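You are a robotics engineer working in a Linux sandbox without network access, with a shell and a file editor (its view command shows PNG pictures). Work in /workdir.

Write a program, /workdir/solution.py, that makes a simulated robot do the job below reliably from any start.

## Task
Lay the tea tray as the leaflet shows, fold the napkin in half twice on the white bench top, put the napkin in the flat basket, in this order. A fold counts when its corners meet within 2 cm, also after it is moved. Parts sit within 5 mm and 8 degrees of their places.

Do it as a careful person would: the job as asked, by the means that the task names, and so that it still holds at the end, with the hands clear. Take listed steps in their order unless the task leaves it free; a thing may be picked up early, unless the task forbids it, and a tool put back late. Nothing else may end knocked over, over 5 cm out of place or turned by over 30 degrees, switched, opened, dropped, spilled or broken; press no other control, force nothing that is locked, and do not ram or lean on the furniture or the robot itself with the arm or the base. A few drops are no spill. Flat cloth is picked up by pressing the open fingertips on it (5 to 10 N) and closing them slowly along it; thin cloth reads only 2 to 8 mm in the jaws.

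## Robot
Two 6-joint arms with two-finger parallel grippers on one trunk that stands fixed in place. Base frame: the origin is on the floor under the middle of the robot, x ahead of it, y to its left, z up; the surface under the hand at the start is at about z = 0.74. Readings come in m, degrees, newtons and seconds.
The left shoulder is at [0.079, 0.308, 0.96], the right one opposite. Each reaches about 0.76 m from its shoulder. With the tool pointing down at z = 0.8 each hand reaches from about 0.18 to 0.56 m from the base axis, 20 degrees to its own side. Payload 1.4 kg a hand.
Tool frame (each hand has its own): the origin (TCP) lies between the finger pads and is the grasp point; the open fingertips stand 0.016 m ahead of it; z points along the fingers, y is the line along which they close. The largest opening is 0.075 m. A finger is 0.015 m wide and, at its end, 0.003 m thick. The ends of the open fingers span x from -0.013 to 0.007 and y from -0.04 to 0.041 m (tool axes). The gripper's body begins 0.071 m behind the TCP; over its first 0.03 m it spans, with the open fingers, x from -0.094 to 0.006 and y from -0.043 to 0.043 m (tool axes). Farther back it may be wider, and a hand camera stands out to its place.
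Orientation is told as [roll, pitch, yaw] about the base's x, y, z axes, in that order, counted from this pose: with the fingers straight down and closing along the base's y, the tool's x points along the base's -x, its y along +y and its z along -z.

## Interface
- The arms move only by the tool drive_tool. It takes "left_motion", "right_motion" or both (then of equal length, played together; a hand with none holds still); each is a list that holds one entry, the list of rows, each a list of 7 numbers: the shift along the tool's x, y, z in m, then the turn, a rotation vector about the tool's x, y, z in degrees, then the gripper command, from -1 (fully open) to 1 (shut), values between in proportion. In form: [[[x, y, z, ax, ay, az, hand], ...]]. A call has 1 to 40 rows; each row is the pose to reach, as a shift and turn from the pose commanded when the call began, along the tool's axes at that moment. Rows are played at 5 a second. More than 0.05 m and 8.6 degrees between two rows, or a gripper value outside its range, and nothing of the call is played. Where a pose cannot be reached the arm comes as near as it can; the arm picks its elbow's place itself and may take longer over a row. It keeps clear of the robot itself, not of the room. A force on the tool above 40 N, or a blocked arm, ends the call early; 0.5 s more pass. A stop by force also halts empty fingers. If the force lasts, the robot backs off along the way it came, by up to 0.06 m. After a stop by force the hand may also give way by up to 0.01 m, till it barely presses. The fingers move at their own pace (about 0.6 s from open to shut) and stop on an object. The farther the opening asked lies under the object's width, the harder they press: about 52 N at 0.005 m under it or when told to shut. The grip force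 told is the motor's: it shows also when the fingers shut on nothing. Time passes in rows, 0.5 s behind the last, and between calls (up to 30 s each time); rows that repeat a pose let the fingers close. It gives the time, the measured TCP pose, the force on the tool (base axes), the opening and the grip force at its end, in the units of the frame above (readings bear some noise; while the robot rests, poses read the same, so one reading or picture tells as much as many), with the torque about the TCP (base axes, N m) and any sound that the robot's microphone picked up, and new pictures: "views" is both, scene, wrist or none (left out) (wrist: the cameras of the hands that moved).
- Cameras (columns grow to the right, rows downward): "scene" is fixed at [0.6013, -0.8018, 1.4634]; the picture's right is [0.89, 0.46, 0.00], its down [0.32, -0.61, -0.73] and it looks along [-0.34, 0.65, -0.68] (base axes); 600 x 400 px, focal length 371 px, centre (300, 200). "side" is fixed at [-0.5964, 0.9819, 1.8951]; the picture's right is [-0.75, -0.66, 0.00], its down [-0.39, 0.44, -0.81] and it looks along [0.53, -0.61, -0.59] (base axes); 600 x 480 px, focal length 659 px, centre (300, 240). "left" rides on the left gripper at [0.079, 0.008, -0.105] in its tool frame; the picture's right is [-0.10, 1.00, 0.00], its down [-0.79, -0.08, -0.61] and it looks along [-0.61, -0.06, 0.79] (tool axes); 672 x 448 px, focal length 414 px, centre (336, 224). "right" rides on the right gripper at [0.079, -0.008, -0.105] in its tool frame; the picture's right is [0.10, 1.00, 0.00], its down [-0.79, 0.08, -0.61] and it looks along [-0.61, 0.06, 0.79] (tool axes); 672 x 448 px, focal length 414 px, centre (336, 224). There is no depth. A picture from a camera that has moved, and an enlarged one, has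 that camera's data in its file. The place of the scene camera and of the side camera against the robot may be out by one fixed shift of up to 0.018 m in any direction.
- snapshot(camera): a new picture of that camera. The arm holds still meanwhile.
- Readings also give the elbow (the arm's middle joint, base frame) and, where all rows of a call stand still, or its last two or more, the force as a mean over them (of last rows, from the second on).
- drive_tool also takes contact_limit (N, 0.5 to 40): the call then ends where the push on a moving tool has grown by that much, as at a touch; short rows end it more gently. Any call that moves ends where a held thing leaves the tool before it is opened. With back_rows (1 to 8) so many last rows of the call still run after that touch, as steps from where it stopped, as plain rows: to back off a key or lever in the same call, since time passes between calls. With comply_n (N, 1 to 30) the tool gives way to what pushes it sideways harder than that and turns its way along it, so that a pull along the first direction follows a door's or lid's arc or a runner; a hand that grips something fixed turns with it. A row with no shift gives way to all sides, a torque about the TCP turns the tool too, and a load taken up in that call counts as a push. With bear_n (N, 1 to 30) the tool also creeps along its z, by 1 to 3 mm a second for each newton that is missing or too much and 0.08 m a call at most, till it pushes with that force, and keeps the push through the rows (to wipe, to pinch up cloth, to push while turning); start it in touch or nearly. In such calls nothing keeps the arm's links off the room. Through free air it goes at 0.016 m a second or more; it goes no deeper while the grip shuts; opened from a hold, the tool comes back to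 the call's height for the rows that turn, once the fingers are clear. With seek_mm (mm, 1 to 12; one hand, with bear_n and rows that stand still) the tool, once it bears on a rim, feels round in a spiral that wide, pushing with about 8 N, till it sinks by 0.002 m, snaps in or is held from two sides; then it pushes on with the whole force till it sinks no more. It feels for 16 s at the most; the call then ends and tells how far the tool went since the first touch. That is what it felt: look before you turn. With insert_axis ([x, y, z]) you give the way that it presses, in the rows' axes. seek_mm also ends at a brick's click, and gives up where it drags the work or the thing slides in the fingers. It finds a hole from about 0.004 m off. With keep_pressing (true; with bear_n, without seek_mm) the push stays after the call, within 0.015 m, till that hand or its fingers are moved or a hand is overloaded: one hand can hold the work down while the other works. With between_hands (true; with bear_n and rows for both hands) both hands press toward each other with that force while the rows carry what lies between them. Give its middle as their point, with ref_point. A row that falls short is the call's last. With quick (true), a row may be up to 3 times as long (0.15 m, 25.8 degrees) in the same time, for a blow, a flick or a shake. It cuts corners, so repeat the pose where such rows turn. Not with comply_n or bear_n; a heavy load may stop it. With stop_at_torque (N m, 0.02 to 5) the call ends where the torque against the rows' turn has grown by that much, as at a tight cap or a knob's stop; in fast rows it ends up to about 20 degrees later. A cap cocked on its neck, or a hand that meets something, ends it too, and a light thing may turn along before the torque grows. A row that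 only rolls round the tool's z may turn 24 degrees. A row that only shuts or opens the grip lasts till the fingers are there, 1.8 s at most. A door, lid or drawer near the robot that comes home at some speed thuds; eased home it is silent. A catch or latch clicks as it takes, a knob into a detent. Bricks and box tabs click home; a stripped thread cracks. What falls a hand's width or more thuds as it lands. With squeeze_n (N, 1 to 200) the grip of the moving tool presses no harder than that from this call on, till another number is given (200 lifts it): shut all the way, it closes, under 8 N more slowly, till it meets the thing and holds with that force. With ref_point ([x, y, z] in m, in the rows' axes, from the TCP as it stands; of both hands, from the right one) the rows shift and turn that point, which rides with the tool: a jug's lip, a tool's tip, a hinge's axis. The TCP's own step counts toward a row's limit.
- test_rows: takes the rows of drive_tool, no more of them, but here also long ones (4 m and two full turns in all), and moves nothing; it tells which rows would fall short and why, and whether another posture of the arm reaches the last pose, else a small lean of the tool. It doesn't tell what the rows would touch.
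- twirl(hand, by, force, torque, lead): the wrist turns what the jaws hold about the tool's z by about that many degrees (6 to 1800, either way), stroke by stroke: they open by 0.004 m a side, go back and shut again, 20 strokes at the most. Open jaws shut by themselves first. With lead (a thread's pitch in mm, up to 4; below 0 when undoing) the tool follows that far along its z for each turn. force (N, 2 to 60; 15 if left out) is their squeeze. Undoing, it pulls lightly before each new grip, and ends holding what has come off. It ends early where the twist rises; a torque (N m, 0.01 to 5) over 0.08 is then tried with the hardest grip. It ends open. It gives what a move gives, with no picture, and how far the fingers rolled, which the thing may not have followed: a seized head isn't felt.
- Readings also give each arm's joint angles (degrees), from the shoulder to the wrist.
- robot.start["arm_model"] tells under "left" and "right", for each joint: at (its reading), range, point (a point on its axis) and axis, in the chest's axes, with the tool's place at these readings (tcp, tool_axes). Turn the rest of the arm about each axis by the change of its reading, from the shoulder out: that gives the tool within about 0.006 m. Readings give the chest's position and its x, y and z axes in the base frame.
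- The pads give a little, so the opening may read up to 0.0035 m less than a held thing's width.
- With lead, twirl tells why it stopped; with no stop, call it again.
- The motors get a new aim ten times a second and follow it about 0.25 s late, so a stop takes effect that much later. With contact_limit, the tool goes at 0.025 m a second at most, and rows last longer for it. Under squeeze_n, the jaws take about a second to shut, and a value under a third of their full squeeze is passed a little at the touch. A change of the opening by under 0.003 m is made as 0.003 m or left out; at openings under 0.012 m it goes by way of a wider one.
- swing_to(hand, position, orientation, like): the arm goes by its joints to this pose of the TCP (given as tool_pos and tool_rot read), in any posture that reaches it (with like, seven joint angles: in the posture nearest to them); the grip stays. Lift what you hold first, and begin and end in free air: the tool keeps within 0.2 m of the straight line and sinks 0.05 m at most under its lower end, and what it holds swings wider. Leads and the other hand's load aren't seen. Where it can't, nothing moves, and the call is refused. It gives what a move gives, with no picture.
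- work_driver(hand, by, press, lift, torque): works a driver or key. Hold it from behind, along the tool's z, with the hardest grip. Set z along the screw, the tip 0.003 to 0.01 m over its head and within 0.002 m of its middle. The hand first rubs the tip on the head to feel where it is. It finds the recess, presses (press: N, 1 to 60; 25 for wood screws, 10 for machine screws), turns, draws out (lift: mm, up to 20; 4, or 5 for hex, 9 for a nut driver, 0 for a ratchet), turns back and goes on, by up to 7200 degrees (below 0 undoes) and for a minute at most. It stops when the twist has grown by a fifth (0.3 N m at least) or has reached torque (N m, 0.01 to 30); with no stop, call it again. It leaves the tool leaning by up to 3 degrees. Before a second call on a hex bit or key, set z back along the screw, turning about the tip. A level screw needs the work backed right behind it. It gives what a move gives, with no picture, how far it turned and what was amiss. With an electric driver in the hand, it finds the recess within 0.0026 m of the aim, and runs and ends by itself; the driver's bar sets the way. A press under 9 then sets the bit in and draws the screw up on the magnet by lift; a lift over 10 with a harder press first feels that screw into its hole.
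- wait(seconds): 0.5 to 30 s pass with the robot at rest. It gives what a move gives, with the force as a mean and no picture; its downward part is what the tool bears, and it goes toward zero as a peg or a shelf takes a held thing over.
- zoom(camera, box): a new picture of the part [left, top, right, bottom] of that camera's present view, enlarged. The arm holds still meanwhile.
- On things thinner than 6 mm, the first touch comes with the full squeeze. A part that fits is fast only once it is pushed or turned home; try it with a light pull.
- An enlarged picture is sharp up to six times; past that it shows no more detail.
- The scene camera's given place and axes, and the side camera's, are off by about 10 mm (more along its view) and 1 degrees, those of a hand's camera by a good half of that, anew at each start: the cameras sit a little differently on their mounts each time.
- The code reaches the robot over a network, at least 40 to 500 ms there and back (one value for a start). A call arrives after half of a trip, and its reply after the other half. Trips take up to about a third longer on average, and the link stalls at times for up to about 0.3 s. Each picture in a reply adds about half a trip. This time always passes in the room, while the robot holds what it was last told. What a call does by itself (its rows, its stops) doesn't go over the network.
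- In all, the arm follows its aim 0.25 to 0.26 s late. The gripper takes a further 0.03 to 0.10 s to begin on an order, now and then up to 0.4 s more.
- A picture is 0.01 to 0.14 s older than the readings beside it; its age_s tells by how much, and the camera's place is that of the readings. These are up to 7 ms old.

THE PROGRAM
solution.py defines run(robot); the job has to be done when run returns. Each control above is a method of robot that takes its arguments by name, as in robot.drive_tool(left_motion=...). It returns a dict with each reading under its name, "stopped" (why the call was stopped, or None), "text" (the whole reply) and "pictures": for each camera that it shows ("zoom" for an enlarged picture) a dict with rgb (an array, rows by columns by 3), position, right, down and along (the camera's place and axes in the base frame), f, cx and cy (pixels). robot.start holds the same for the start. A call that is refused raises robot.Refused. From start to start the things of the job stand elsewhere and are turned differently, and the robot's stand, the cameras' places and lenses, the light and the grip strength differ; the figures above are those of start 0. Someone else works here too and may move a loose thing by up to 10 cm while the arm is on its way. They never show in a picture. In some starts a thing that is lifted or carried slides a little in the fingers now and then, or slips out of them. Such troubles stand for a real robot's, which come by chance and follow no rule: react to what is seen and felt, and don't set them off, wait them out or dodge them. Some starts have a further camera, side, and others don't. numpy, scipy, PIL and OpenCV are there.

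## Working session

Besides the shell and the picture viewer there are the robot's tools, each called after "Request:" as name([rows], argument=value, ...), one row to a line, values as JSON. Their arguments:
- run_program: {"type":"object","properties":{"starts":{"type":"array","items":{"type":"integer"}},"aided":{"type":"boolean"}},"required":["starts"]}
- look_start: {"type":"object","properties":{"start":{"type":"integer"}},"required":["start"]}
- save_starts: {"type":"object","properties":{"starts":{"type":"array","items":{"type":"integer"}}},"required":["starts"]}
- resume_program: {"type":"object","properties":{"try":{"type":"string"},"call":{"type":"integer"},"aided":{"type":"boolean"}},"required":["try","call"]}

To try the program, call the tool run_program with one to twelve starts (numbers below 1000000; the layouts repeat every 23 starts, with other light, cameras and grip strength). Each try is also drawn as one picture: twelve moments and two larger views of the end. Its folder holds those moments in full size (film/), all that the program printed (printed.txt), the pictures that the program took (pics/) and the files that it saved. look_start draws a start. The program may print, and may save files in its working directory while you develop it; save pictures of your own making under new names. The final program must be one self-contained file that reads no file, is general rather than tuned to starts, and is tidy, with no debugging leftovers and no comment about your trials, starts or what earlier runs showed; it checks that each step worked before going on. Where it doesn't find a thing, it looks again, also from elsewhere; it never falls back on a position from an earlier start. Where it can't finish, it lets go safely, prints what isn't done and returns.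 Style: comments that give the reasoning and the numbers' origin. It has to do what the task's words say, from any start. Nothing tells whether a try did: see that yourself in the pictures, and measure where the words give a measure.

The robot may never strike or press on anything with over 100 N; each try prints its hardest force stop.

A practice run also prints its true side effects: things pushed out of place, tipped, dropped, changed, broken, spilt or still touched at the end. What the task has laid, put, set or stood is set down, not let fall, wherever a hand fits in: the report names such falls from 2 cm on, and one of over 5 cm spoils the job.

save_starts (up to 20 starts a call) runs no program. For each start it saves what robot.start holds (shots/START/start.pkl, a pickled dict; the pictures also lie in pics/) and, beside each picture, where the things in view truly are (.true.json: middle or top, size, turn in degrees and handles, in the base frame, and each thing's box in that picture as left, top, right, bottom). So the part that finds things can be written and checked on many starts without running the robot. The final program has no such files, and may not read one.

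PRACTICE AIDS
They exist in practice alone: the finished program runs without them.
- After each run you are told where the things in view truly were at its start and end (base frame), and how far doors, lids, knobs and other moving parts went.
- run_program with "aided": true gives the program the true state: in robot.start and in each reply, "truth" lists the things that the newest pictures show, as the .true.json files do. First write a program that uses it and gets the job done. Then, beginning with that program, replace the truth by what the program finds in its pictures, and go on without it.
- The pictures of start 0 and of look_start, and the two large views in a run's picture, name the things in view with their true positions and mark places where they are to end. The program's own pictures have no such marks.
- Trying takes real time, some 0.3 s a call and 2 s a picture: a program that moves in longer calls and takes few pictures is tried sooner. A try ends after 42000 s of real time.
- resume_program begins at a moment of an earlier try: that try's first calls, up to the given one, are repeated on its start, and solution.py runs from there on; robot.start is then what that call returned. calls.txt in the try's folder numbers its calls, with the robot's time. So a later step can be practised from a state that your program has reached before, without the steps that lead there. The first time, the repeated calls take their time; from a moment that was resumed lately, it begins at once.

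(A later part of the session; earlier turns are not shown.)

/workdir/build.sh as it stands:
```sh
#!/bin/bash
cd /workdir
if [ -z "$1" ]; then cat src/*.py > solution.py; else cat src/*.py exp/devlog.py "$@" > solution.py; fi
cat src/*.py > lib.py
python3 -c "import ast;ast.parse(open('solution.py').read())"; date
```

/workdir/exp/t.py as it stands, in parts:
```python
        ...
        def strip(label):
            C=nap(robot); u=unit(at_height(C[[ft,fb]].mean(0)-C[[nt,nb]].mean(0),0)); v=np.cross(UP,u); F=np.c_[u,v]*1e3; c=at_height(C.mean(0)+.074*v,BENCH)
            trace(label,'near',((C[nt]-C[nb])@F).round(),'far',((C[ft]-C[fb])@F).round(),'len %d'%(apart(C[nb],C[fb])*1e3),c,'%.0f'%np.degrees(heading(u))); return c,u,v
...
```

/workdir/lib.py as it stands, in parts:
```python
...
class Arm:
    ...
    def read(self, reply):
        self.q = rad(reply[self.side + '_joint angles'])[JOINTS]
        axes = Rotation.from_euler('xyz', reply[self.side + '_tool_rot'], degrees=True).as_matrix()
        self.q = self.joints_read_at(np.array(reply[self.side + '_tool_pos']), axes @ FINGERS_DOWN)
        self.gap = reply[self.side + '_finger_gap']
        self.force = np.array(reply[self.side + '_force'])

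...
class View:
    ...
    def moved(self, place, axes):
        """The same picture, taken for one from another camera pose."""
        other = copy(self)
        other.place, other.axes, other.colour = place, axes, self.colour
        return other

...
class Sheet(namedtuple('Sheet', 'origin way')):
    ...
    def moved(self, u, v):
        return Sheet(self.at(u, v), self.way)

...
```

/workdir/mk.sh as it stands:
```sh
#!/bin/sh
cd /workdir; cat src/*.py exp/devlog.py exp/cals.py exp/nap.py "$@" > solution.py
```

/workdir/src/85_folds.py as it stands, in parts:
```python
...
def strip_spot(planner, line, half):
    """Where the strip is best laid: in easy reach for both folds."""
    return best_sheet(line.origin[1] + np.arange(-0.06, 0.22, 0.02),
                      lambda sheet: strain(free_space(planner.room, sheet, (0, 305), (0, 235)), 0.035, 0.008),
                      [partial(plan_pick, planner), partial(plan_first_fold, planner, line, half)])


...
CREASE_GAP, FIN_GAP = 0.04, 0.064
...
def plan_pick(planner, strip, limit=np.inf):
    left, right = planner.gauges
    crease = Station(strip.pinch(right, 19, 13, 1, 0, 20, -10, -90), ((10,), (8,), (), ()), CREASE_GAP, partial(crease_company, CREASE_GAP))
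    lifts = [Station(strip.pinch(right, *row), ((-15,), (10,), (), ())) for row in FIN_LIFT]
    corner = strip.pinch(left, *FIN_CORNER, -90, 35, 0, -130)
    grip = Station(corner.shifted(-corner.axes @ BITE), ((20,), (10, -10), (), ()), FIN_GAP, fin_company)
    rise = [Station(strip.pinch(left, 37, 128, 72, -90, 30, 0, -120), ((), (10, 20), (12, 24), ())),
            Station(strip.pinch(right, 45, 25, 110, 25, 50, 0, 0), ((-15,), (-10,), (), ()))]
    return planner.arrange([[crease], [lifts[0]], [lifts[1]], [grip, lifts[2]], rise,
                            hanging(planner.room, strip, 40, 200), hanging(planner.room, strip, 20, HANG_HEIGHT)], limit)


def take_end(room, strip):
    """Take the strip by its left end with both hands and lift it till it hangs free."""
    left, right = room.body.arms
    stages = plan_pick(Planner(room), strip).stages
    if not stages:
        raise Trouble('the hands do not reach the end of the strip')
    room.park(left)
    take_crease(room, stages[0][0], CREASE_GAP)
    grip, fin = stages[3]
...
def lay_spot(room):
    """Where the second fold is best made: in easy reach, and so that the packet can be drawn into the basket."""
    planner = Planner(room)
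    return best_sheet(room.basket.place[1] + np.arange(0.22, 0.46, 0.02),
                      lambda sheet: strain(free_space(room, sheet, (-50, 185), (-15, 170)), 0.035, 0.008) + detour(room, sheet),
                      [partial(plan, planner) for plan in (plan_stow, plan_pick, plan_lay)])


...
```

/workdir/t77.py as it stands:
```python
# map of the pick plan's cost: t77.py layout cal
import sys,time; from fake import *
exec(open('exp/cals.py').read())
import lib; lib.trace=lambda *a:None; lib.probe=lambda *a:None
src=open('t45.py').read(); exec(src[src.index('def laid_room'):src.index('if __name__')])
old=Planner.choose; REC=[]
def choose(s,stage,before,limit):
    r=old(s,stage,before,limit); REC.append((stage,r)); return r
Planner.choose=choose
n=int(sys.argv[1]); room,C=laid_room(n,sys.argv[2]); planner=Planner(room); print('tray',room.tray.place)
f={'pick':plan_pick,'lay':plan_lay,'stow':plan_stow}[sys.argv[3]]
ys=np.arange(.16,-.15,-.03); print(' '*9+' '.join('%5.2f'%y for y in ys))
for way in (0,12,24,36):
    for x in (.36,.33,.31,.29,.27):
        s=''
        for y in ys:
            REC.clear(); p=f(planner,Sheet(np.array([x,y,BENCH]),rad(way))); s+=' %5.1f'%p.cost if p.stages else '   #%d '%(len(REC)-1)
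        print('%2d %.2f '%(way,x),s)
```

```bash
cd /workdir && python3 - <<'E'
p='src/85_folds.py'; s=open(p).read()
s=s.replace("((10,), (8,), (), ()), CREASE_GAP","((10, -10, -20), (8, -8), (), ()), CREASE_GAP")
s=s.replace("[partial(plan_pick, planner), partial(plan_first_fold, planner, line, half)])","[partial(plan_near_pick, planner), partial(plan_first_fold, planner, line, half)])")
s=s.replace("for plan in (plan_stow, plan_pick, plan_lay)])","for plan in (plan_stow, plan_near_pick, plan_lay)])")
s=s.replace('''def take_end(room, strip):''','''def plan_near_pick(planner, strip, limit):
    """The cloth may come to lie 15 mm nearer to the trunk than it was meant to."""
    return plan_pick(planner, strip.moved(0, -15), limit)


def take_end(room, strip):''')
open(p,'w').write(s)
E
./build.sh; python3 t77.py 11 103 pick | tail -12; ./mk.sh exp/probe.py exp/zb.py; T=560 ./dr.sh 100,101,102,103,104,106 107,108,109,111,112,21
```

```text
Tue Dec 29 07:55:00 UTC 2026
12 0.29     4.7   3.1   2.9   2.8   2.7   2.6   2.5   2.4   2.6   5.5   6.9
12 0.27     #0    9.5   8.3   7.7   7.4   7.2   7.3   7.4   7.4   9.7  16.2
24 0.36     3.6   1.5   1.5   1.5   1.5   1.5   1.5   2.1   4.0   4.0   4.4
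24 0.33     1.8   1.5   1.3   1.0   1.0   1.4   1.5   1.5   1.5   2.4   4.2
24 0.31     1.5   0.9   0.5   0.3   0.2   0.2   0.3   1.4   1.5   1.6   3.1
24 0.29     5.2   3.7   3.4   3.2   3.1   3.0   2.9   2.9   3.5   4.3   4.8
24 0.27     #0   10.1   9.0   8.9   8.7   7.8   7.6   7.4   7.4   8.7  15.3
36 0.36     1.1   0.5   0.2   0.1   0.1   0.1   0.3   1.7   2.4   3.6   #3 
36 0.33     0.2   0.0   0.0   0.0   0.0   0.0   0.0   0.5   1.6   6.2   #3 
36 0.31     0.4   0.3   0.3   0.2   0.2   0.1   0.2   0.9   2.1   #3    #3 
36 0.29     6.3   5.4   5.3   5.2   5.1   5.0   5.2   6.1   7.5   #3    #3 
36 0.27     #0    #0    #0    #0    #0    #0    #0    #0    #0    #0    #0 
100 SHEET [0.3  0.1  0.74] 8 15.7 | SHEET [0.32 0.06 0.74] 24 4.7 | peer True peer True peer True  rows 1604 apart 0.009 24s
101 SHEET [ 0.3  -0.03  0.74] 8 20.1 | SHEET [ 0.32 -0.1   0.74] 24 19.4 | peer True peer True peer True  rows 1477 apart 0.006 29s
102 SHEET [0.28 0.12 0.74] 8 16.4 | SHEET [0.32 0.01 0.74] 24 7.0 | peer True peer True peer True  rows 1462 apart 0.014 15s
103 SHEET [0.32 0.04 0.74] 24 16.2 | SHEET [0.32 0.09 0.74] 24 5.6 | peer True peer True peer True  rows 1619 apart 0.015 31s
104 SHEET [0.3  0.07 0.74] 8 12.0 | SHEET [ 0.32 -0.03  0.74] 40 8.6 | peer True peer True peer True  rows 1479 apart 0.007 35s
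106 SHEET [0.3  0.09 0.74] 0 19.0 | SHEET [ 0.34 -0.03  0.74] 40 4.6 | peer True peer True peer True  rows 1470 apart 0.013 13s
107 SHEET [0.3  0.07 0.74] 40 34.7 | SHEET [0.32 0.08 0.74] 32 3.6 | peer True peer True peer True  rows 1604 apart 0.011 21s
108 SHEET [0.3  0.09 0.74] 0 17.0 | SHEET [ 0.32 -0.02  0.74] 32 6.2 | peer True peer True peer True  rows 1465 apart 0.011 17s
109 SHEET [ 0.3  -0.04  0.74] 16 15.5 | SHEET [ 0.32 -0.1   0.74] 24 15.0 | peer True peer True peer True  rows 1479 apart 0.003 30s
111 SHEET [0.3  0.08 0.74] 8 12.2 | SHEET [0.32 0.01 0.74] 32 1.7 | peer True peer True peer True  rows 1458 apart 0.013 21s
112 SHEET [ 0.3  -0.04  0.74] 16 18.0 | SHEET [ 0.32 -0.1   0.74] 24 14.7 | peer True peer True peer True  rows 1473 apart 0.012 32s
21 SHEET [0.3  0.1  0.74] 0 20.5 | SHEET [ 0.32 -0.04  0.74] 32 6.9 | peer True peer True peer True  rows 1460 apart 0.008 18s
```

Request:
run_program(starts=[100,101,102,103,104,106,107,108,109,111,112,21], aided=true)

```text
start 100: the program ran to its end; ended at 228 s after 97 calls; force stops 0; side effects: none; picture: runs/039_start100/film.png
truly, at the start (base frame, m): tea tray middle [0.321, 0.421, 0.748], turned -77.0 degrees; clay teapot middle [0.54, 0.249, 0.773], turned 10.0 degrees; tea tin middle [0.62, 0.45, 0.774], turned -54.0 degrees; small cup middle [0.296, 0.226, 0.768], turned -7.0 degrees; small cup middle [0.508, -0.215, 0.768], turned -23.0 degrees; small cup middle [0.513, -0.429, 0.768], turned -31.0 degrees; tea strainer middle [0.602, -0.327, 0.758], turned 117.0 degrees; teapot lid middle [0.499, -0.301, 0.753], turned -85.0 degrees; napkin middle [0.384, -0.001, 0.74], its own corners [[0.229, 0.158, 0.742], [0.226, -0.145, 0.741], [0.53, -0.153, 0.741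], [0.532, 0.149, 0.741]], 100% lying open; white bench top top [0.528, 0.0, 0.74], turned -90.0 degrees; napkin basket top [0.299, -0.322, 0.744], turned -93.0 degrees; flat basket middle [0.299, -0.322, 0.754], turned -93.0 degrees
truly, at the end (base frame, m): tea tray middle [0.321, 0.421, 0.748], turned -77.0 degrees; clay teapot middle [0.54, 0.249, 0.773], turned 10.0 degrees; tea tin middle [0.62, 0.45, 0.774], turned -54.0 degrees; small cup middle [0.296, 0.226, 0.768], turned -7.0 degrees; small cup middle [0.508, -0.215, 0.768], turned -23.0 degrees; small cup middle [0.513, -0.429, 0.768], turned -31.0 degrees; tea strainer middle [0.602, -0.327, 0.758], turned 117.0 degrees; teapot lid middle [0.499, -0.301, 0.753], turned -85.0 degrees; napkin middle [0.414, 0.039, 0.743], its own corners [[0.471, 0.129, 0.741], [0.46, 0.128, 0.741], [0.462, 0.123, 0.741], [0.466, 0.121, 0.743]], 28% lying open; white bench top top [0.528, 0.0, 0.74], turned -90.0 degrees; napkin basket top [0.299, -0.322, 0.744], turned -93.0 degrees; flat basket middle [0.299, -0.322, 0.754], turned -93.0 degrees; leaflet middle [0.759, 0.009, 0.873], turned -90.0 degrees

start 101: the program ran to its end; ended at 205 s after 97 calls; force stops 0; side effects: tea napkin is still touched; picture: runs/039_start101/film.png
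truly, at the start (base frame, m): tea tray middle [0.347, 0.134, 0.748], turned -180.0 degrees; clay teapot middle [0.567, 0.177, 0.773], turned 82.0 degrees; tea tin middle [0.476, 0.33, 0.774], turned -168.0 degrees; small cup middle [0.585, 0.003, 0.768], turned -136.0 degrees; small cup middle [0.543, -0.553, 0.768], turned 179.0 degrees; small cup middle [0.573, -0.633, 0.768], turned -79.0 degrees; tea strainer middle [0.587, -0.145, 0.758], turned 49.0 degrees; teapot lid middle [0.605, -0.311, 0.753], turned -73.0 degrees; napkin middle [0.384, -0.151, 0.74], its own corners [[0.229, 0.008, 0.742], [0.226, -0.295, 0.741], [0.53, -0.303, 0.741], [0.532, -0.001, 0.741]], 100% lying open; white bench top top [0.528, -0.15, 0.74], turned -90.0 degrees; napkin basket top [0.306, -0.435, 0.744], turned -92.0 degrees; flat basket middle [0.306, -0.435, 0.754], turned -92.0 degrees
truly, at the end (base frame, m): tea tray middle [0.302, 0.21, 0.748], turned 180.0 degrees; clay teapot middle [0.567, 0.177, 0.773], turned 82.0 degrees; tea tin middle [0.476, 0.33, 0.774], turned -168.0 degrees; small cup middle [0.585, 0.003, 0.768], turned -136.0 degrees; small cup middle [0.543, -0.553, 0.768], turned 179.0 degrees; small cup middle [0.573, -0.633, 0.768], turned -79.0 degrees; tea strainer middle [0.587, -0.145, 0.759], turned 49.0 degrees; teapot lid middle [0.605, -0.311, 0.753], turned -73.0 degrees; napkin middle [0.41, -0.127, 0.743], its own corners [[0.459, -0.031, 0.741], [0.452, -0.035, 0.741], [0.458, -0.044, 0.741], [0.456, -0.041, 0.743]], 28% lying open; white bench top top [0.528, -0.15, 0.74], turned -90.0 degrees; napkin basket top [0.306, -0.435, 0.744], turned -92.0 degrees; flat basket middle [0.306, -0.435, 0.754], turned -92.0 degrees; leaflet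 middle [0.77, -0.099, 0.873], turned -89.0 degrees

start 102: the program ran to its end; ended at 208 s after 94 calls; force stops 0; side effects: tea napkin is still touched; picture: runs/039_start102/film.png
truly, at the start (base frame, m): tea tray middle [0.298, 0.346, 0.748], turned -91.0 degrees; clay teapot middle [0.528, 0.232, 0.773], turned -14.0 degrees; tea tin middle [0.709, 0.344, 0.774], turned 104.0 degrees; small cup middle [0.481, 0.455, 0.768], turned 46.0 degrees; small cup middle [0.549, -0.198, 0.768], turned 107.0 degrees; small cup middle [0.663, -0.268, 0.768], turned 169.0 degrees; tea strainer middle [0.456, -0.194, 0.758], turned 5.0 degrees; teapot lid middle [0.569, -0.456, 0.753], turned -9.0 degrees; napkin middle [0.384, -0.001, 0.74], its own corners [[0.229, 0.158, 0.742], [0.226, -0.145, 0.741], [0.53, -0.153, 0.741], [0.532, 0.149, 0.741]], 100% lying open; white bench top top [0.528, 0.0, 0.74], turned -90.0 degrees; napkin basket top [0.29, -0.309, 0.744], turned -86.0 degrees; flat basket middle [0.29, -0.309, 0.754], turned -86.0 degrees
truly, at the end (base frame, m): tea tray middle [0.298, 0.346, 0.748], turned -91.0 degrees; clay teapot middle [0.528, 0.232, 0.773], turned -14.0 degrees; tea tin middle [0.709, 0.344, 0.774], turned 104.0 degrees; small cup middle [0.481, 0.455, 0.768], turned 46.0 degrees; small cup middle [0.549, -0.198, 0.768], turned 107.0 degrees; small cup middle [0.663, -0.268, 0.768], turned 169.0 degrees; tea strainer middle [0.456, -0.194, 0.758], turned 5.0 degrees; teapot lid middle [0.569, -0.456, 0.753], turned -9.0 degrees; napkin middle [0.416, -0.016, 0.744], its own corners [[0.466, 0.081, 0.742], [0.456, 0.073, 0.741], [0.458, 0.068, 0.741], [0.459, 0.074, 0.743]], 29% lying open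; white bench top top [0.528, 0.0, 0.74], turned -90.0 degrees; napkin basket top [0.29, -0.309, 0.744], turned -86.0 degrees; flat basket middle [0.29, -0.309, 0.754], turned -86.0 degrees; leaflet middle [0.723, 0.001, 0.873], turned -90.0 degrees

start 103: the program ran to its end; ended at 240 s after 102 calls; force stops 0; side effects: tea napkin is still touched; picture: runs/039_start103/film.png
truly, at the start (base frame, m): tea tray middle [0.373, 0.486, 0.748], turned 86.0 degrees; clay teapot middle [0.55, 0.246, 0.773], turned -9.0 degrees; tea tin middle [0.592, 0.383, 0.774], turned -148.0 degrees; small cup middle [0.625, 0.484, 0.768], turned -12.0 degrees; small cup middle [0.697, -0.273, 0.768], turned 96.0 degrees; small cup middle [0.554, -0.358, 0.768], turned 58.0 degrees; tea strainer middle [0.546, -0.449, 0.758], turned 82.0 degrees; teapot lid middle [0.456, -0.282, 0.753], turned -28.0 degrees; napkin middle [0.384, -0.001, 0.74], its own corners [[0.229, 0.158, 0.742], [0.226, -0.145, 0.741], [0.53, -0.153, 0.741], [0.532, 0.149, 0.741]], 100% lying open; white bench top top [0.528, 0.0, 0.74], turned -90.0 degrees; napkin basket top [0.283, -0.289, 0.744], turned -91.0 degrees; flat basket middle [0.283, -0.289, 0.754], turned -91.0 degrees
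truly, at the end (base frame, m): tea tray middle [0.373, 0.486, 0.748], turned 86.0 degrees; clay teapot middle [0.55, 0.246, 0.773], turned -9.0 degrees; tea tin middle [0.592, 0.383, 0.774], turned -148.0 degrees; small cup middle [0.625, 0.484, 0.768], turned -12.0 degrees; small cup middle [0.697, -0.273, 0.768], turned 96.0 degrees; small cup middle [0.554, -0.358, 0.768], turned 58.0 degrees; tea strainer middle [0.546, -0.449, 0.758], turned 82.0 degrees; teapot lid middle [0.456, -0.282, 0.753], turned -28.0 degrees; napkin middle [0.415, 0.055, 0.743], its own corners [[0.461, 0.15, 0.742], [0.453, 0.15, 0.741], [0.456, 0.143, 0.741], [0.457, 0.14, 0.743]], 28% lying open; white bench top top [0.528, 0.0, 0.74], turned -90.0 degrees; napkin basket top [0.283, -0.289, 0.744], turned -91.0 degrees; flat basket middle [0.283, -0.289, 0.754], turned -91.0 degrees; leaflet middle [0.745, 0.088, 0.873], turned -92.0 degrees

start 104: the program ran to its end; ended at 214 s after 96 calls; force stops 0; side effects: tea napkin is still touched; picture: runs/039_start104/film.png
truly, at the start (base frame, m): tea tray middle [0.365, 0.238, 0.748], turned -81.0 degrees; clay teapot middle [0.57, 0.172, 0.773], turned 180.0 degrees; tea tin middle [0.597, 0.432, 0.774], turned -125.0 degrees; small cup middle [0.55, 0.331, 0.768], turned -114.0 degrees; small cup middle [0.576, -0.349, 0.768], turned -113.0 degrees; small cup middle [0.656, -0.444, 0.768], turned 93.0 degrees; tea strainer middle [0.517, -0.475, 0.758], turned -150.0 degrees; teapot lid middle [0.565, -0.259, 0.753], turned 2.0 degrees; napkin middle [0.369, -0.112, 0.74], its own corners [[0.206, 0.038, 0.742], [0.219, -0.264, 0.741], [0.523, -0.256, 0.741], [0.509, 0.046, 0.741]], 100%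 lying open; white bench top top [0.528, -0.1, 0.74], turned -90.0 degrees; napkin basket top [0.294, -0.393, 0.744], turned -85.0 degrees; flat basket middle [0.294, -0.393, 0.754], turned -85.0 degrees
truly, at the end (base frame, m): tea tray middle [0.365, 0.238, 0.748], turned -81.0 degrees; clay teapot middle [0.57, 0.172, 0.773], turned 180.0 degrees; tea tin middle [0.597, 0.432, 0.774], turned -125.0 degrees; small cup middle [0.55, 0.331, 0.768], turned -114.0 degrees; small cup middle [0.576, -0.349, 0.768], turned -113.0 degrees; small cup middle [0.656, -0.444, 0.768], turned 93.0 degrees; tea strainer middle [0.517, -0.475, 0.758], turned -150.0 degrees; teapot lid middle [0.565, -0.259, 0.753], turned 2.0 degrees; napkin middle [0.42, -0.051, 0.743], its own corners [[0.458, 0.049, 0.741], [0.45, 0.045, 0.741], [0.455, 0.039, 0.741], [0.453, 0.041, 0.743]], 29% lying open; white bench top top [0.528, -0.1, 0.74], turned -90.0 degrees; napkin basket top [0.294, -0.393, 0.744], turned -85.0 degrees; flat basket middle [0.294, -0.393, 0.754], turned -85.0 degrees; leaflet middle [0.768, -0.122, 0.873], turned -90.0 degrees

start 106: the program ran to its end; ended at 146 s after 70 calls; force stops 0; side effects: tea napkin is still touched; picture: runs/039_start106/film.png
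truly, at the start (base frame, m): tea tray middle [0.327, 0.254, 0.748], turned -98.0 degrees; clay teapot middle [0.534, 0.193, 0.773], turned -96.0 degrees; tea tin middle [0.606, 0.333, 0.774], turned -168.0 degrees; small cup middle [0.394, 0.486, 0.768], turned 21.0 degrees; small cup middle [0.506, -0.361, 0.768], turned -55.0 degrees; small cup middle [0.464, -0.528, 0.768], turned -45.0 degrees; tea strainer middle [0.67, -0.364, 0.758], turned -23.0 degrees; teapot lid middle [0.582, -0.125, 0.753], turned 14.0 degrees; napkin middle [0.363, -0.049, 0.74], its own corners [[0.215, 0.117, 0.742], [0.198, -0.185, 0.741], [0.501, -0.208, 0.741], [0.518, 0.094, 0.741]], 100% lying open; white bench top top [0.528, -0.05, 0.74], turned -90.0 degrees; napkin basket top [0.325, -0.329, 0.744], turned -83.0 degrees; flat basket middle [0.325, -0.329, 0.754], turned -83.0 degrees
truly, at the end (base frame, m): tea tray middle [0.327, 0.254, 0.748], turned -98.0 degrees; clay teapot middle [0.534, 0.193, 0.773], turned -96.0 degrees; tea tin middle [0.606, 0.333, 0.774], turned -168.0 degrees; small cup middle [0.394, 0.486, 0.768], turned 21.0 degrees; small cup middle [0.506, -0.361, 0.768], turned -55.0 degrees; small cup middle [0.464, -0.528, 0.768], turned -45.0 degrees; tea strainer middle [0.67, -0.364, 0.758], turned -23.0 degrees; teapot lid middle [0.582, -0.125, 0.753], turned 14.0 degrees; napkin middle [0.416, -0.047, 0.765], its own corners [[0.465, 0.017, 0.86], [0.46, -0.012, 0.741], [0.278, 0.066, 0.741], [0.434, -0.137, 0.741]], 44% lying open; white bench top top [0.528, -0.05, 0.74], turned -90.0 degrees; napkin basket top [0.325, -0.329, 0.744], turned -83.0 degrees; flat basket middle [0.325, -0.329, 0.754], turned -83.0 degrees; leaflet middle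 [0.761, -0.023, 0.873], turned -88.0 degrees

start 107: the program ran to its end; ended at 102 s after 45 calls; force stops 0; side effects: tea napkin is still touched; picture: runs/039_start107/film.png
truly, at the start (base frame, m): tea tray middle [0.349, 0.373, 0.748], turned -93.0 degrees; clay teapot middle [0.548, 0.276, 0.773], turned -7.0 degrees; tea tin middle [0.653, 0.472, 0.774], turned 126.0 degrees; small cup middle [0.346, 0.564, 0.768], turned 90.0 degrees; small cup middle [0.549, -0.23, 0.768], turned -78.0 degrees; small cup middle [0.615, -0.383, 0.768], turned 76.0 degrees; tea strainer middle [0.5, -0.408, 0.758], turned 124.0 degrees; teapot lid middle [0.671, -0.177, 0.753], turned -76.0 degrees; napkin middle [0.48, 0.044, 0.74], its own corners [[0.323, 0.2, 0.742], [0.324, -0.102, 0.741], [0.628, -0.106, 0.741], [0.627, 0.195, 0.741]], 100% lying open; white bench top top [0.578, 0.05, 0.74], turned -90.0 degrees; napkin basket top [0.351, -0.223, 0.744], turned -84.0 degrees; flat basket middle [0.351, -0.223, 0.754], turned -84.0 degrees
truly, at the end (base frame, m): tea tray middle [0.349, 0.373, 0.748], turned -93.0 degrees; clay teapot middle [0.548, 0.276, 0.773], turned -7.0 degrees; tea tin middle [0.653, 0.472, 0.774], turned 126.0 degrees; small cup middle [0.346, 0.564, 0.768], turned 90.0 degrees; small cup middle [0.549, -0.23, 0.768], turned -78.0 degrees; small cup middle [0.615, -0.383, 0.768], turned 76.0 degrees; tea strainer middle [0.5, -0.408, 0.758], turned 124.0 degrees; teapot lid middle [0.671, -0.177, 0.753], turned -76.0 degrees; napkin middle [0.457, -0.003, 0.742], its own corners [[0.417, 0.164, 0.741], [0.606, -0.071, 0.741], [0.605, -0.071, 0.742], [0.412, 0.155, 0.742]], 53% lying open; white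 bench top top [0.578, 0.05, 0.74], turned -90.0 degrees; napkin basket top [0.351, -0.223, 0.744], turned -84.0 degrees; flat basket middle [0.351, -0.223, 0.754], turned -84.0 degrees; leaflet middle [0.764, 0.103, 0.873], turned -96.0 degrees

start 108: the program ran to its end; ended at 196 s after 92 calls; force stops 0; side effects: tea napkin is still touched; picture: runs/039_start108/film.png
truly, at the start (base frame, m): tea tray middle [0.301, 0.243, 0.748], turned -93.0 degrees; clay teapot middle [0.504, 0.232, 0.773], turned -14.0 degrees; tea tin middle [0.486, 0.484, 0.774], turned 78.0 degrees; small cup middle [0.471, 0.403, 0.768], turned 0.0 degrees; small cup middle [0.513, -0.262, 0.768], turned -95.0 degrees; small cup middle [0.579, -0.177, 0.768], turned 157.0 degrees; tea strainer middle [0.474, -0.385, 0.758], turned -111.0 degrees; teapot lid middle [0.582, -0.354, 0.753], turned 156.0 degrees; napkin middle [0.384, -0.051, 0.74], its own corners [[0.229, 0.108, 0.742], [0.226, -0.195, 0.741], [0.53, -0.203, 0.741], [0.532, 0.099, 0.741]], 100% lying open; white bench top top [0.528, -0.05, 0.74], turned -90.0 degrees; napkin basket top [0.287, -0.361, 0.744], turned -91.0 degrees; flat basket middle [0.287, -0.361, 0.754], turned -91.0 degrees
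truly, at the end (base frame, m): tea tray middle [0.301, 0.243, 0.748], turned -93.0 degrees; clay teapot middle [0.504, 0.232, 0.773], turned -14.0 degrees; tea tin middle [0.486, 0.484, 0.774], turned 78.0 degrees; small cup middle [0.471, 0.403, 0.768], turned 0.0 degrees; small cup middle [0.513, -0.262, 0.768], turned -95.0 degrees; small cup middle [0.579, -0.177, 0.768], turned 157.0 degrees; tea strainer middle [0.474, -0.385, 0.758], turned -111.0 degrees; teapot lid middle [0.582, -0.354, 0.753], turned 156.0 degrees; napkin middle [0.418, -0.032, 0.745], its own corners [[0.458, 0.068, 0.742], [0.448, 0.058, 0.742], [0.447, 0.059, 0.741], [0.456, 0.058, 0.743]], 28% lying open; white bench top top [0.528, -0.05, 0.74], turned -90.0 degrees; napkin basket top [0.287, -0.361, 0.744], turned -91.0 degrees; flat basket middle [0.287, -0.361, 0.754], turned -91.0 degrees; leaflet middle [0.767, -0.05, 0.873], turned -90.0 degrees

start 109: the program ran to its end; ended at 227 s after 108 calls; force stops 0; side effects: tea napkin is still touched; picture: runs/039_start109/film.png
truly, at the start (base frame, m): tea tray middle [0.338, 0.159, 0.748], turned -89.0 degrees; clay teapot middle [0.54, 0.09, 0.773], turned -6.0 degrees; tea tin middle [0.569, 0.233, 0.774], turned 167.0 degrees; small cup middle [0.62, 0.362, 0.768], turned -169.0 degrees; small cup middle [0.561, -0.378, 0.768], turned 162.0 degrees; small cup middle [0.576, -0.536, 0.768], turned -111.0 degrees; tea strainer middle [0.627, -0.142, 0.758], turned 85.0 degrees; teapot lid middle [0.714, -0.371, 0.753], turned 5.0 degrees; napkin middle [0.385, -0.148, 0.74], its own corners [[0.231, 0.011, 0.742], [0.226, -0.291, 0.741], [0.53, -0.301, 0.741], [0.534, 0.001, 0.741]],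 100% lying open; white bench top top [0.578, -0.15, 0.74], turned -90.0 degrees; napkin basket top [0.359, -0.46, 0.744], turned -91.0 degrees; flat basket middle [0.359, -0.46, 0.754], turned -91.0 degrees
truly, at the end (base frame, m): tea tray middle [0.338, 0.159, 0.748], turned -89.0 degrees; clay teapot middle [0.54, 0.09, 0.773], turned -6.0 degrees; tea tin middle [0.569, 0.233, 0.774], turned 167.0 degrees; small cup middle [0.62, 0.362, 0.768], turned -169.0 degrees; small cup middle [0.561, -0.378, 0.768], turned 162.0 degrees; small cup middle [0.576, -0.536, 0.768], turned -111.0 degrees; tea strainer middle [0.627, -0.142, 0.758], turned 85.0 degrees; teapot lid middle [0.714, -0.371, 0.753], turned 5.0 degrees; napkin middle [0.416, -0.155, 0.789], its own corners [[0.478, -0.091, 0.83], [0.459, -0.095, 0.844], [0.459, -0.095, 0.843], [0.462, -0.108, 0.831]], 16% lying open; white bench top top [0.578, -0.15, 0.74], turned -90.0 degrees; napkin basket top [0.359, -0.46, 0.744], turned -91.0 degrees; flat basket middle [0.359, -0.46, 0.754], turned -91.0 degrees; leaflet middle [0.808, -0.103, 0.873], turned -91.0 degrees

start 111: the program ran to its end; ended at 159 s after 69 calls; force stops 0; side effects: tea napkin is still touched; picture: runs/039_start111/film.png
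truly, at the start (base frame, m): tea tray middle [0.363, 0.283, 0.748], turned -90.0 degrees; clay teapot middle [0.565, 0.188, 0.773], turned 3.0 degrees; tea tin middle [0.764, 0.268, 0.774], turned -118.0 degrees; small cup middle [0.487, 0.484, 0.768], turned 100.0 degrees; small cup middle [0.535, -0.304, 0.768], turned -117.0 degrees; small cup middle [0.53, -0.396, 0.768], turned -152.0 degrees; tea strainer middle [0.714, -0.318, 0.758], turned -98.0 degrees; teapot lid middle [0.741, -0.41, 0.753], turned -84.0 degrees; napkin middle [0.45, -0.064, 0.74], its own corners [[0.304, 0.103, 0.742], [0.284, -0.198, 0.741], [0.587, -0.225, 0.741], [0.607, 0.077, 0.741]], 100% lying open; white bench top top [0.578, -0.05, 0.74], turned -90.0 degrees; napkin basket top [0.342, -0.336, 0.744], turned -84.0 degrees; flat basket middle [0.342, -0.336, 0.754], turned -84.0 degrees
truly, at the end (base frame, m): tea tray middle [0.363, 0.283, 0.748], turned -90.0 degrees; clay teapot middle [0.565, 0.188, 0.773], turned 3.0 degrees; tea tin middle [0.764, 0.268, 0.774], turned -118.0 degrees; small cup middle [0.487, 0.484, 0.768], turned 100.0 degrees; small cup middle [0.535, -0.304, 0.768], turned -117.0 degrees; small cup middle [0.53, -0.396, 0.768], turned -152.0 degrees; tea strainer middle [0.714, -0.318, 0.758], turned -98.0 degrees; teapot lid middle [0.741, -0.41, 0.753], turned -84.0 degrees; napkin middle [0.417, -0.028, 0.768], its own corners [[0.48, 0.037, 0.838], [0.427, 0.088, 0.742], [0.433, 0.079, 0.741], [0.473, 0.029, 0.838]], 30% lying open; white bench top top [0.578, -0.05, 0.74], turned -90.0 degrees; napkin basket top [0.342, -0.336, 0.744], turned -84.0 degrees; flat basket middle [0.342, -0.336, 0.754], turned -84.0 degrees; leaflet middle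 [0.762, -0.048, 0.873], turned -92.0 degrees

start 112: the program ran to its end; ended at 231 s after 97 calls; force stops 0; side effects: tea napkin is still touched; picture: runs/039_start112/film.png
truly, at the start (base frame, m): tea tray middle [0.319, 0.146, 0.748], turned -95.0 degrees; clay teapot middle [0.534, 0.163, 0.773], turned 176.0 degrees; tea tin middle [0.436, 0.324, 0.774], turned -13.0 degrees; small cup middle [0.615, 0.332, 0.768], turned -129.0 degrees; small cup middle [0.578, -0.316, 0.768], turned 22.0 degrees; small cup middle [0.478, -0.533, 0.768], turned 161.0 degrees; tea strainer middle [0.479, -0.415, 0.758], turned -75.0 degrees; teapot lid middle [0.579, -0.586, 0.753], turned -72.0 degrees; napkin middle [0.457, -0.143, 0.74], its own corners [[0.295, 0.008, 0.742], [0.306, -0.293, 0.741], [0.608, -0.289, 0.741], [0.599, 0.012, 0.741]], 100% lying open; white bench top top [0.528, -0.15, 0.74], turned -90.0 degrees; napkin basket top [0.32, -0.442, 0.744], turned -91.0 degrees; flat basket middle [0.32, -0.442, 0.754], turned -91.0 degrees
truly, at the end (base frame, m): tea tray middle [0.319, 0.146, 0.748], turned -95.0 degrees; clay teapot middle [0.534, 0.163, 0.773], turned 176.0 degrees; tea tin middle [0.436, 0.324, 0.774], turned -13.0 degrees; small cup middle [0.615, 0.332, 0.768], turned -129.0 degrees; small cup middle [0.578, -0.316, 0.768], turned 22.0 degrees; small cup middle [0.478, -0.533, 0.768], turned 161.0 degrees; tea strainer middle [0.479, -0.415, 0.758], turned -75.0 degrees; teapot lid middle [0.579, -0.586, 0.753], turned -72.0 degrees; napkin middle [0.435, -0.124, 0.743], its own corners [[0.466, -0.022, 0.741], [0.459, -0.026, 0.741], [0.466, -0.033, 0.741], [0.463, -0.031, 0.743]], 28%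 lying open; white bench top top [0.528, -0.15, 0.74], turned -90.0 degrees; napkin basket top [0.32, -0.442, 0.744], turned -91.0 degrees; flat basket middle [0.32, -0.442, 0.754], turned -91.0 degrees; leaflet middle [0.739, -0.093, 0.873], turned -89.0 degrees

start 21: the program ran to its end; ended at 390 s after 204 calls; force stops 0; side effects: none; picture: runs/039_start21/film.png
truly, at the start (base frame, m): tea tray middle [0.368, 0.238, 0.748], turned -90.0 degrees; clay teapot middle [0.573, 0.18, 0.773], turned 1.0 degrees; tea tin middle [0.377, 0.45, 0.774], turned -75.0 degrees; small cup middle [0.547, 0.374, 0.768], turned 33.0 degrees; small cup middle [0.628, -0.204, 0.768], turned -59.0 degrees; small cup middle [0.593, -0.466, 0.768], turned -101.0 degrees; tea strainer middle [0.585, -0.317, 0.758], turned -25.0 degrees; teapot lid middle [0.368, -0.515, 0.753], turned -49.0 degrees; napkin middle [0.415, -0.046, 0.74], its own corners [[0.26, 0.112, 0.742], [0.257, -0.19, 0.741], [0.561, -0.198, 0.741], [0.563, 0.104, 0.741]], 100% lying open; white bench top top [0.578, -0.05, 0.74], turned -90.0 degrees; napkin basket top [0.366, -0.32, 0.744], turned -92.0 degrees; flat basket middle [0.366, -0.32, 0.754], turned -92.0 degrees; leaflet middle [0.754, 0.064, 0.873], turned -90.0 degrees
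truly, at the end (base frame, m): tea tray middle [0.368, 0.238, 0.748], turned -90.0 degrees; clay teapot middle [0.573, 0.18, 0.773], turned 1.0 degrees; tea tin middle [0.377, 0.45, 0.774], turned -75.0 degrees; small cup middle [0.547, 0.374, 0.768], turned 33.0 degrees; small cup middle [0.628, -0.204, 0.768], turned -59.0 degrees; small cup middle [0.593, -0.466, 0.768], turned -101.0 degrees; tea strainer middle [0.585, -0.317, 0.758], turned -25.0 degrees; teapot lid middle [0.368, -0.515, 0.753], turned -49.0 degrees; napkin middle [0.369, -0.323, 0.754], its own corners [[0.459, -0.312, 0.761], [0.452, -0.252, 0.747], [0.45, -0.262, 0.745], [0.427, -0.293, 0.747]], 26% lying open; white bench top top [0.578, -0.05, 0.74], turned -90.0 degrees; napkin basket top [0.366, -0.32, 0.744], turned -92.0 degrees; flat basket middle [0.366, -0.32, 0.754], turned -92.0 degrees
```

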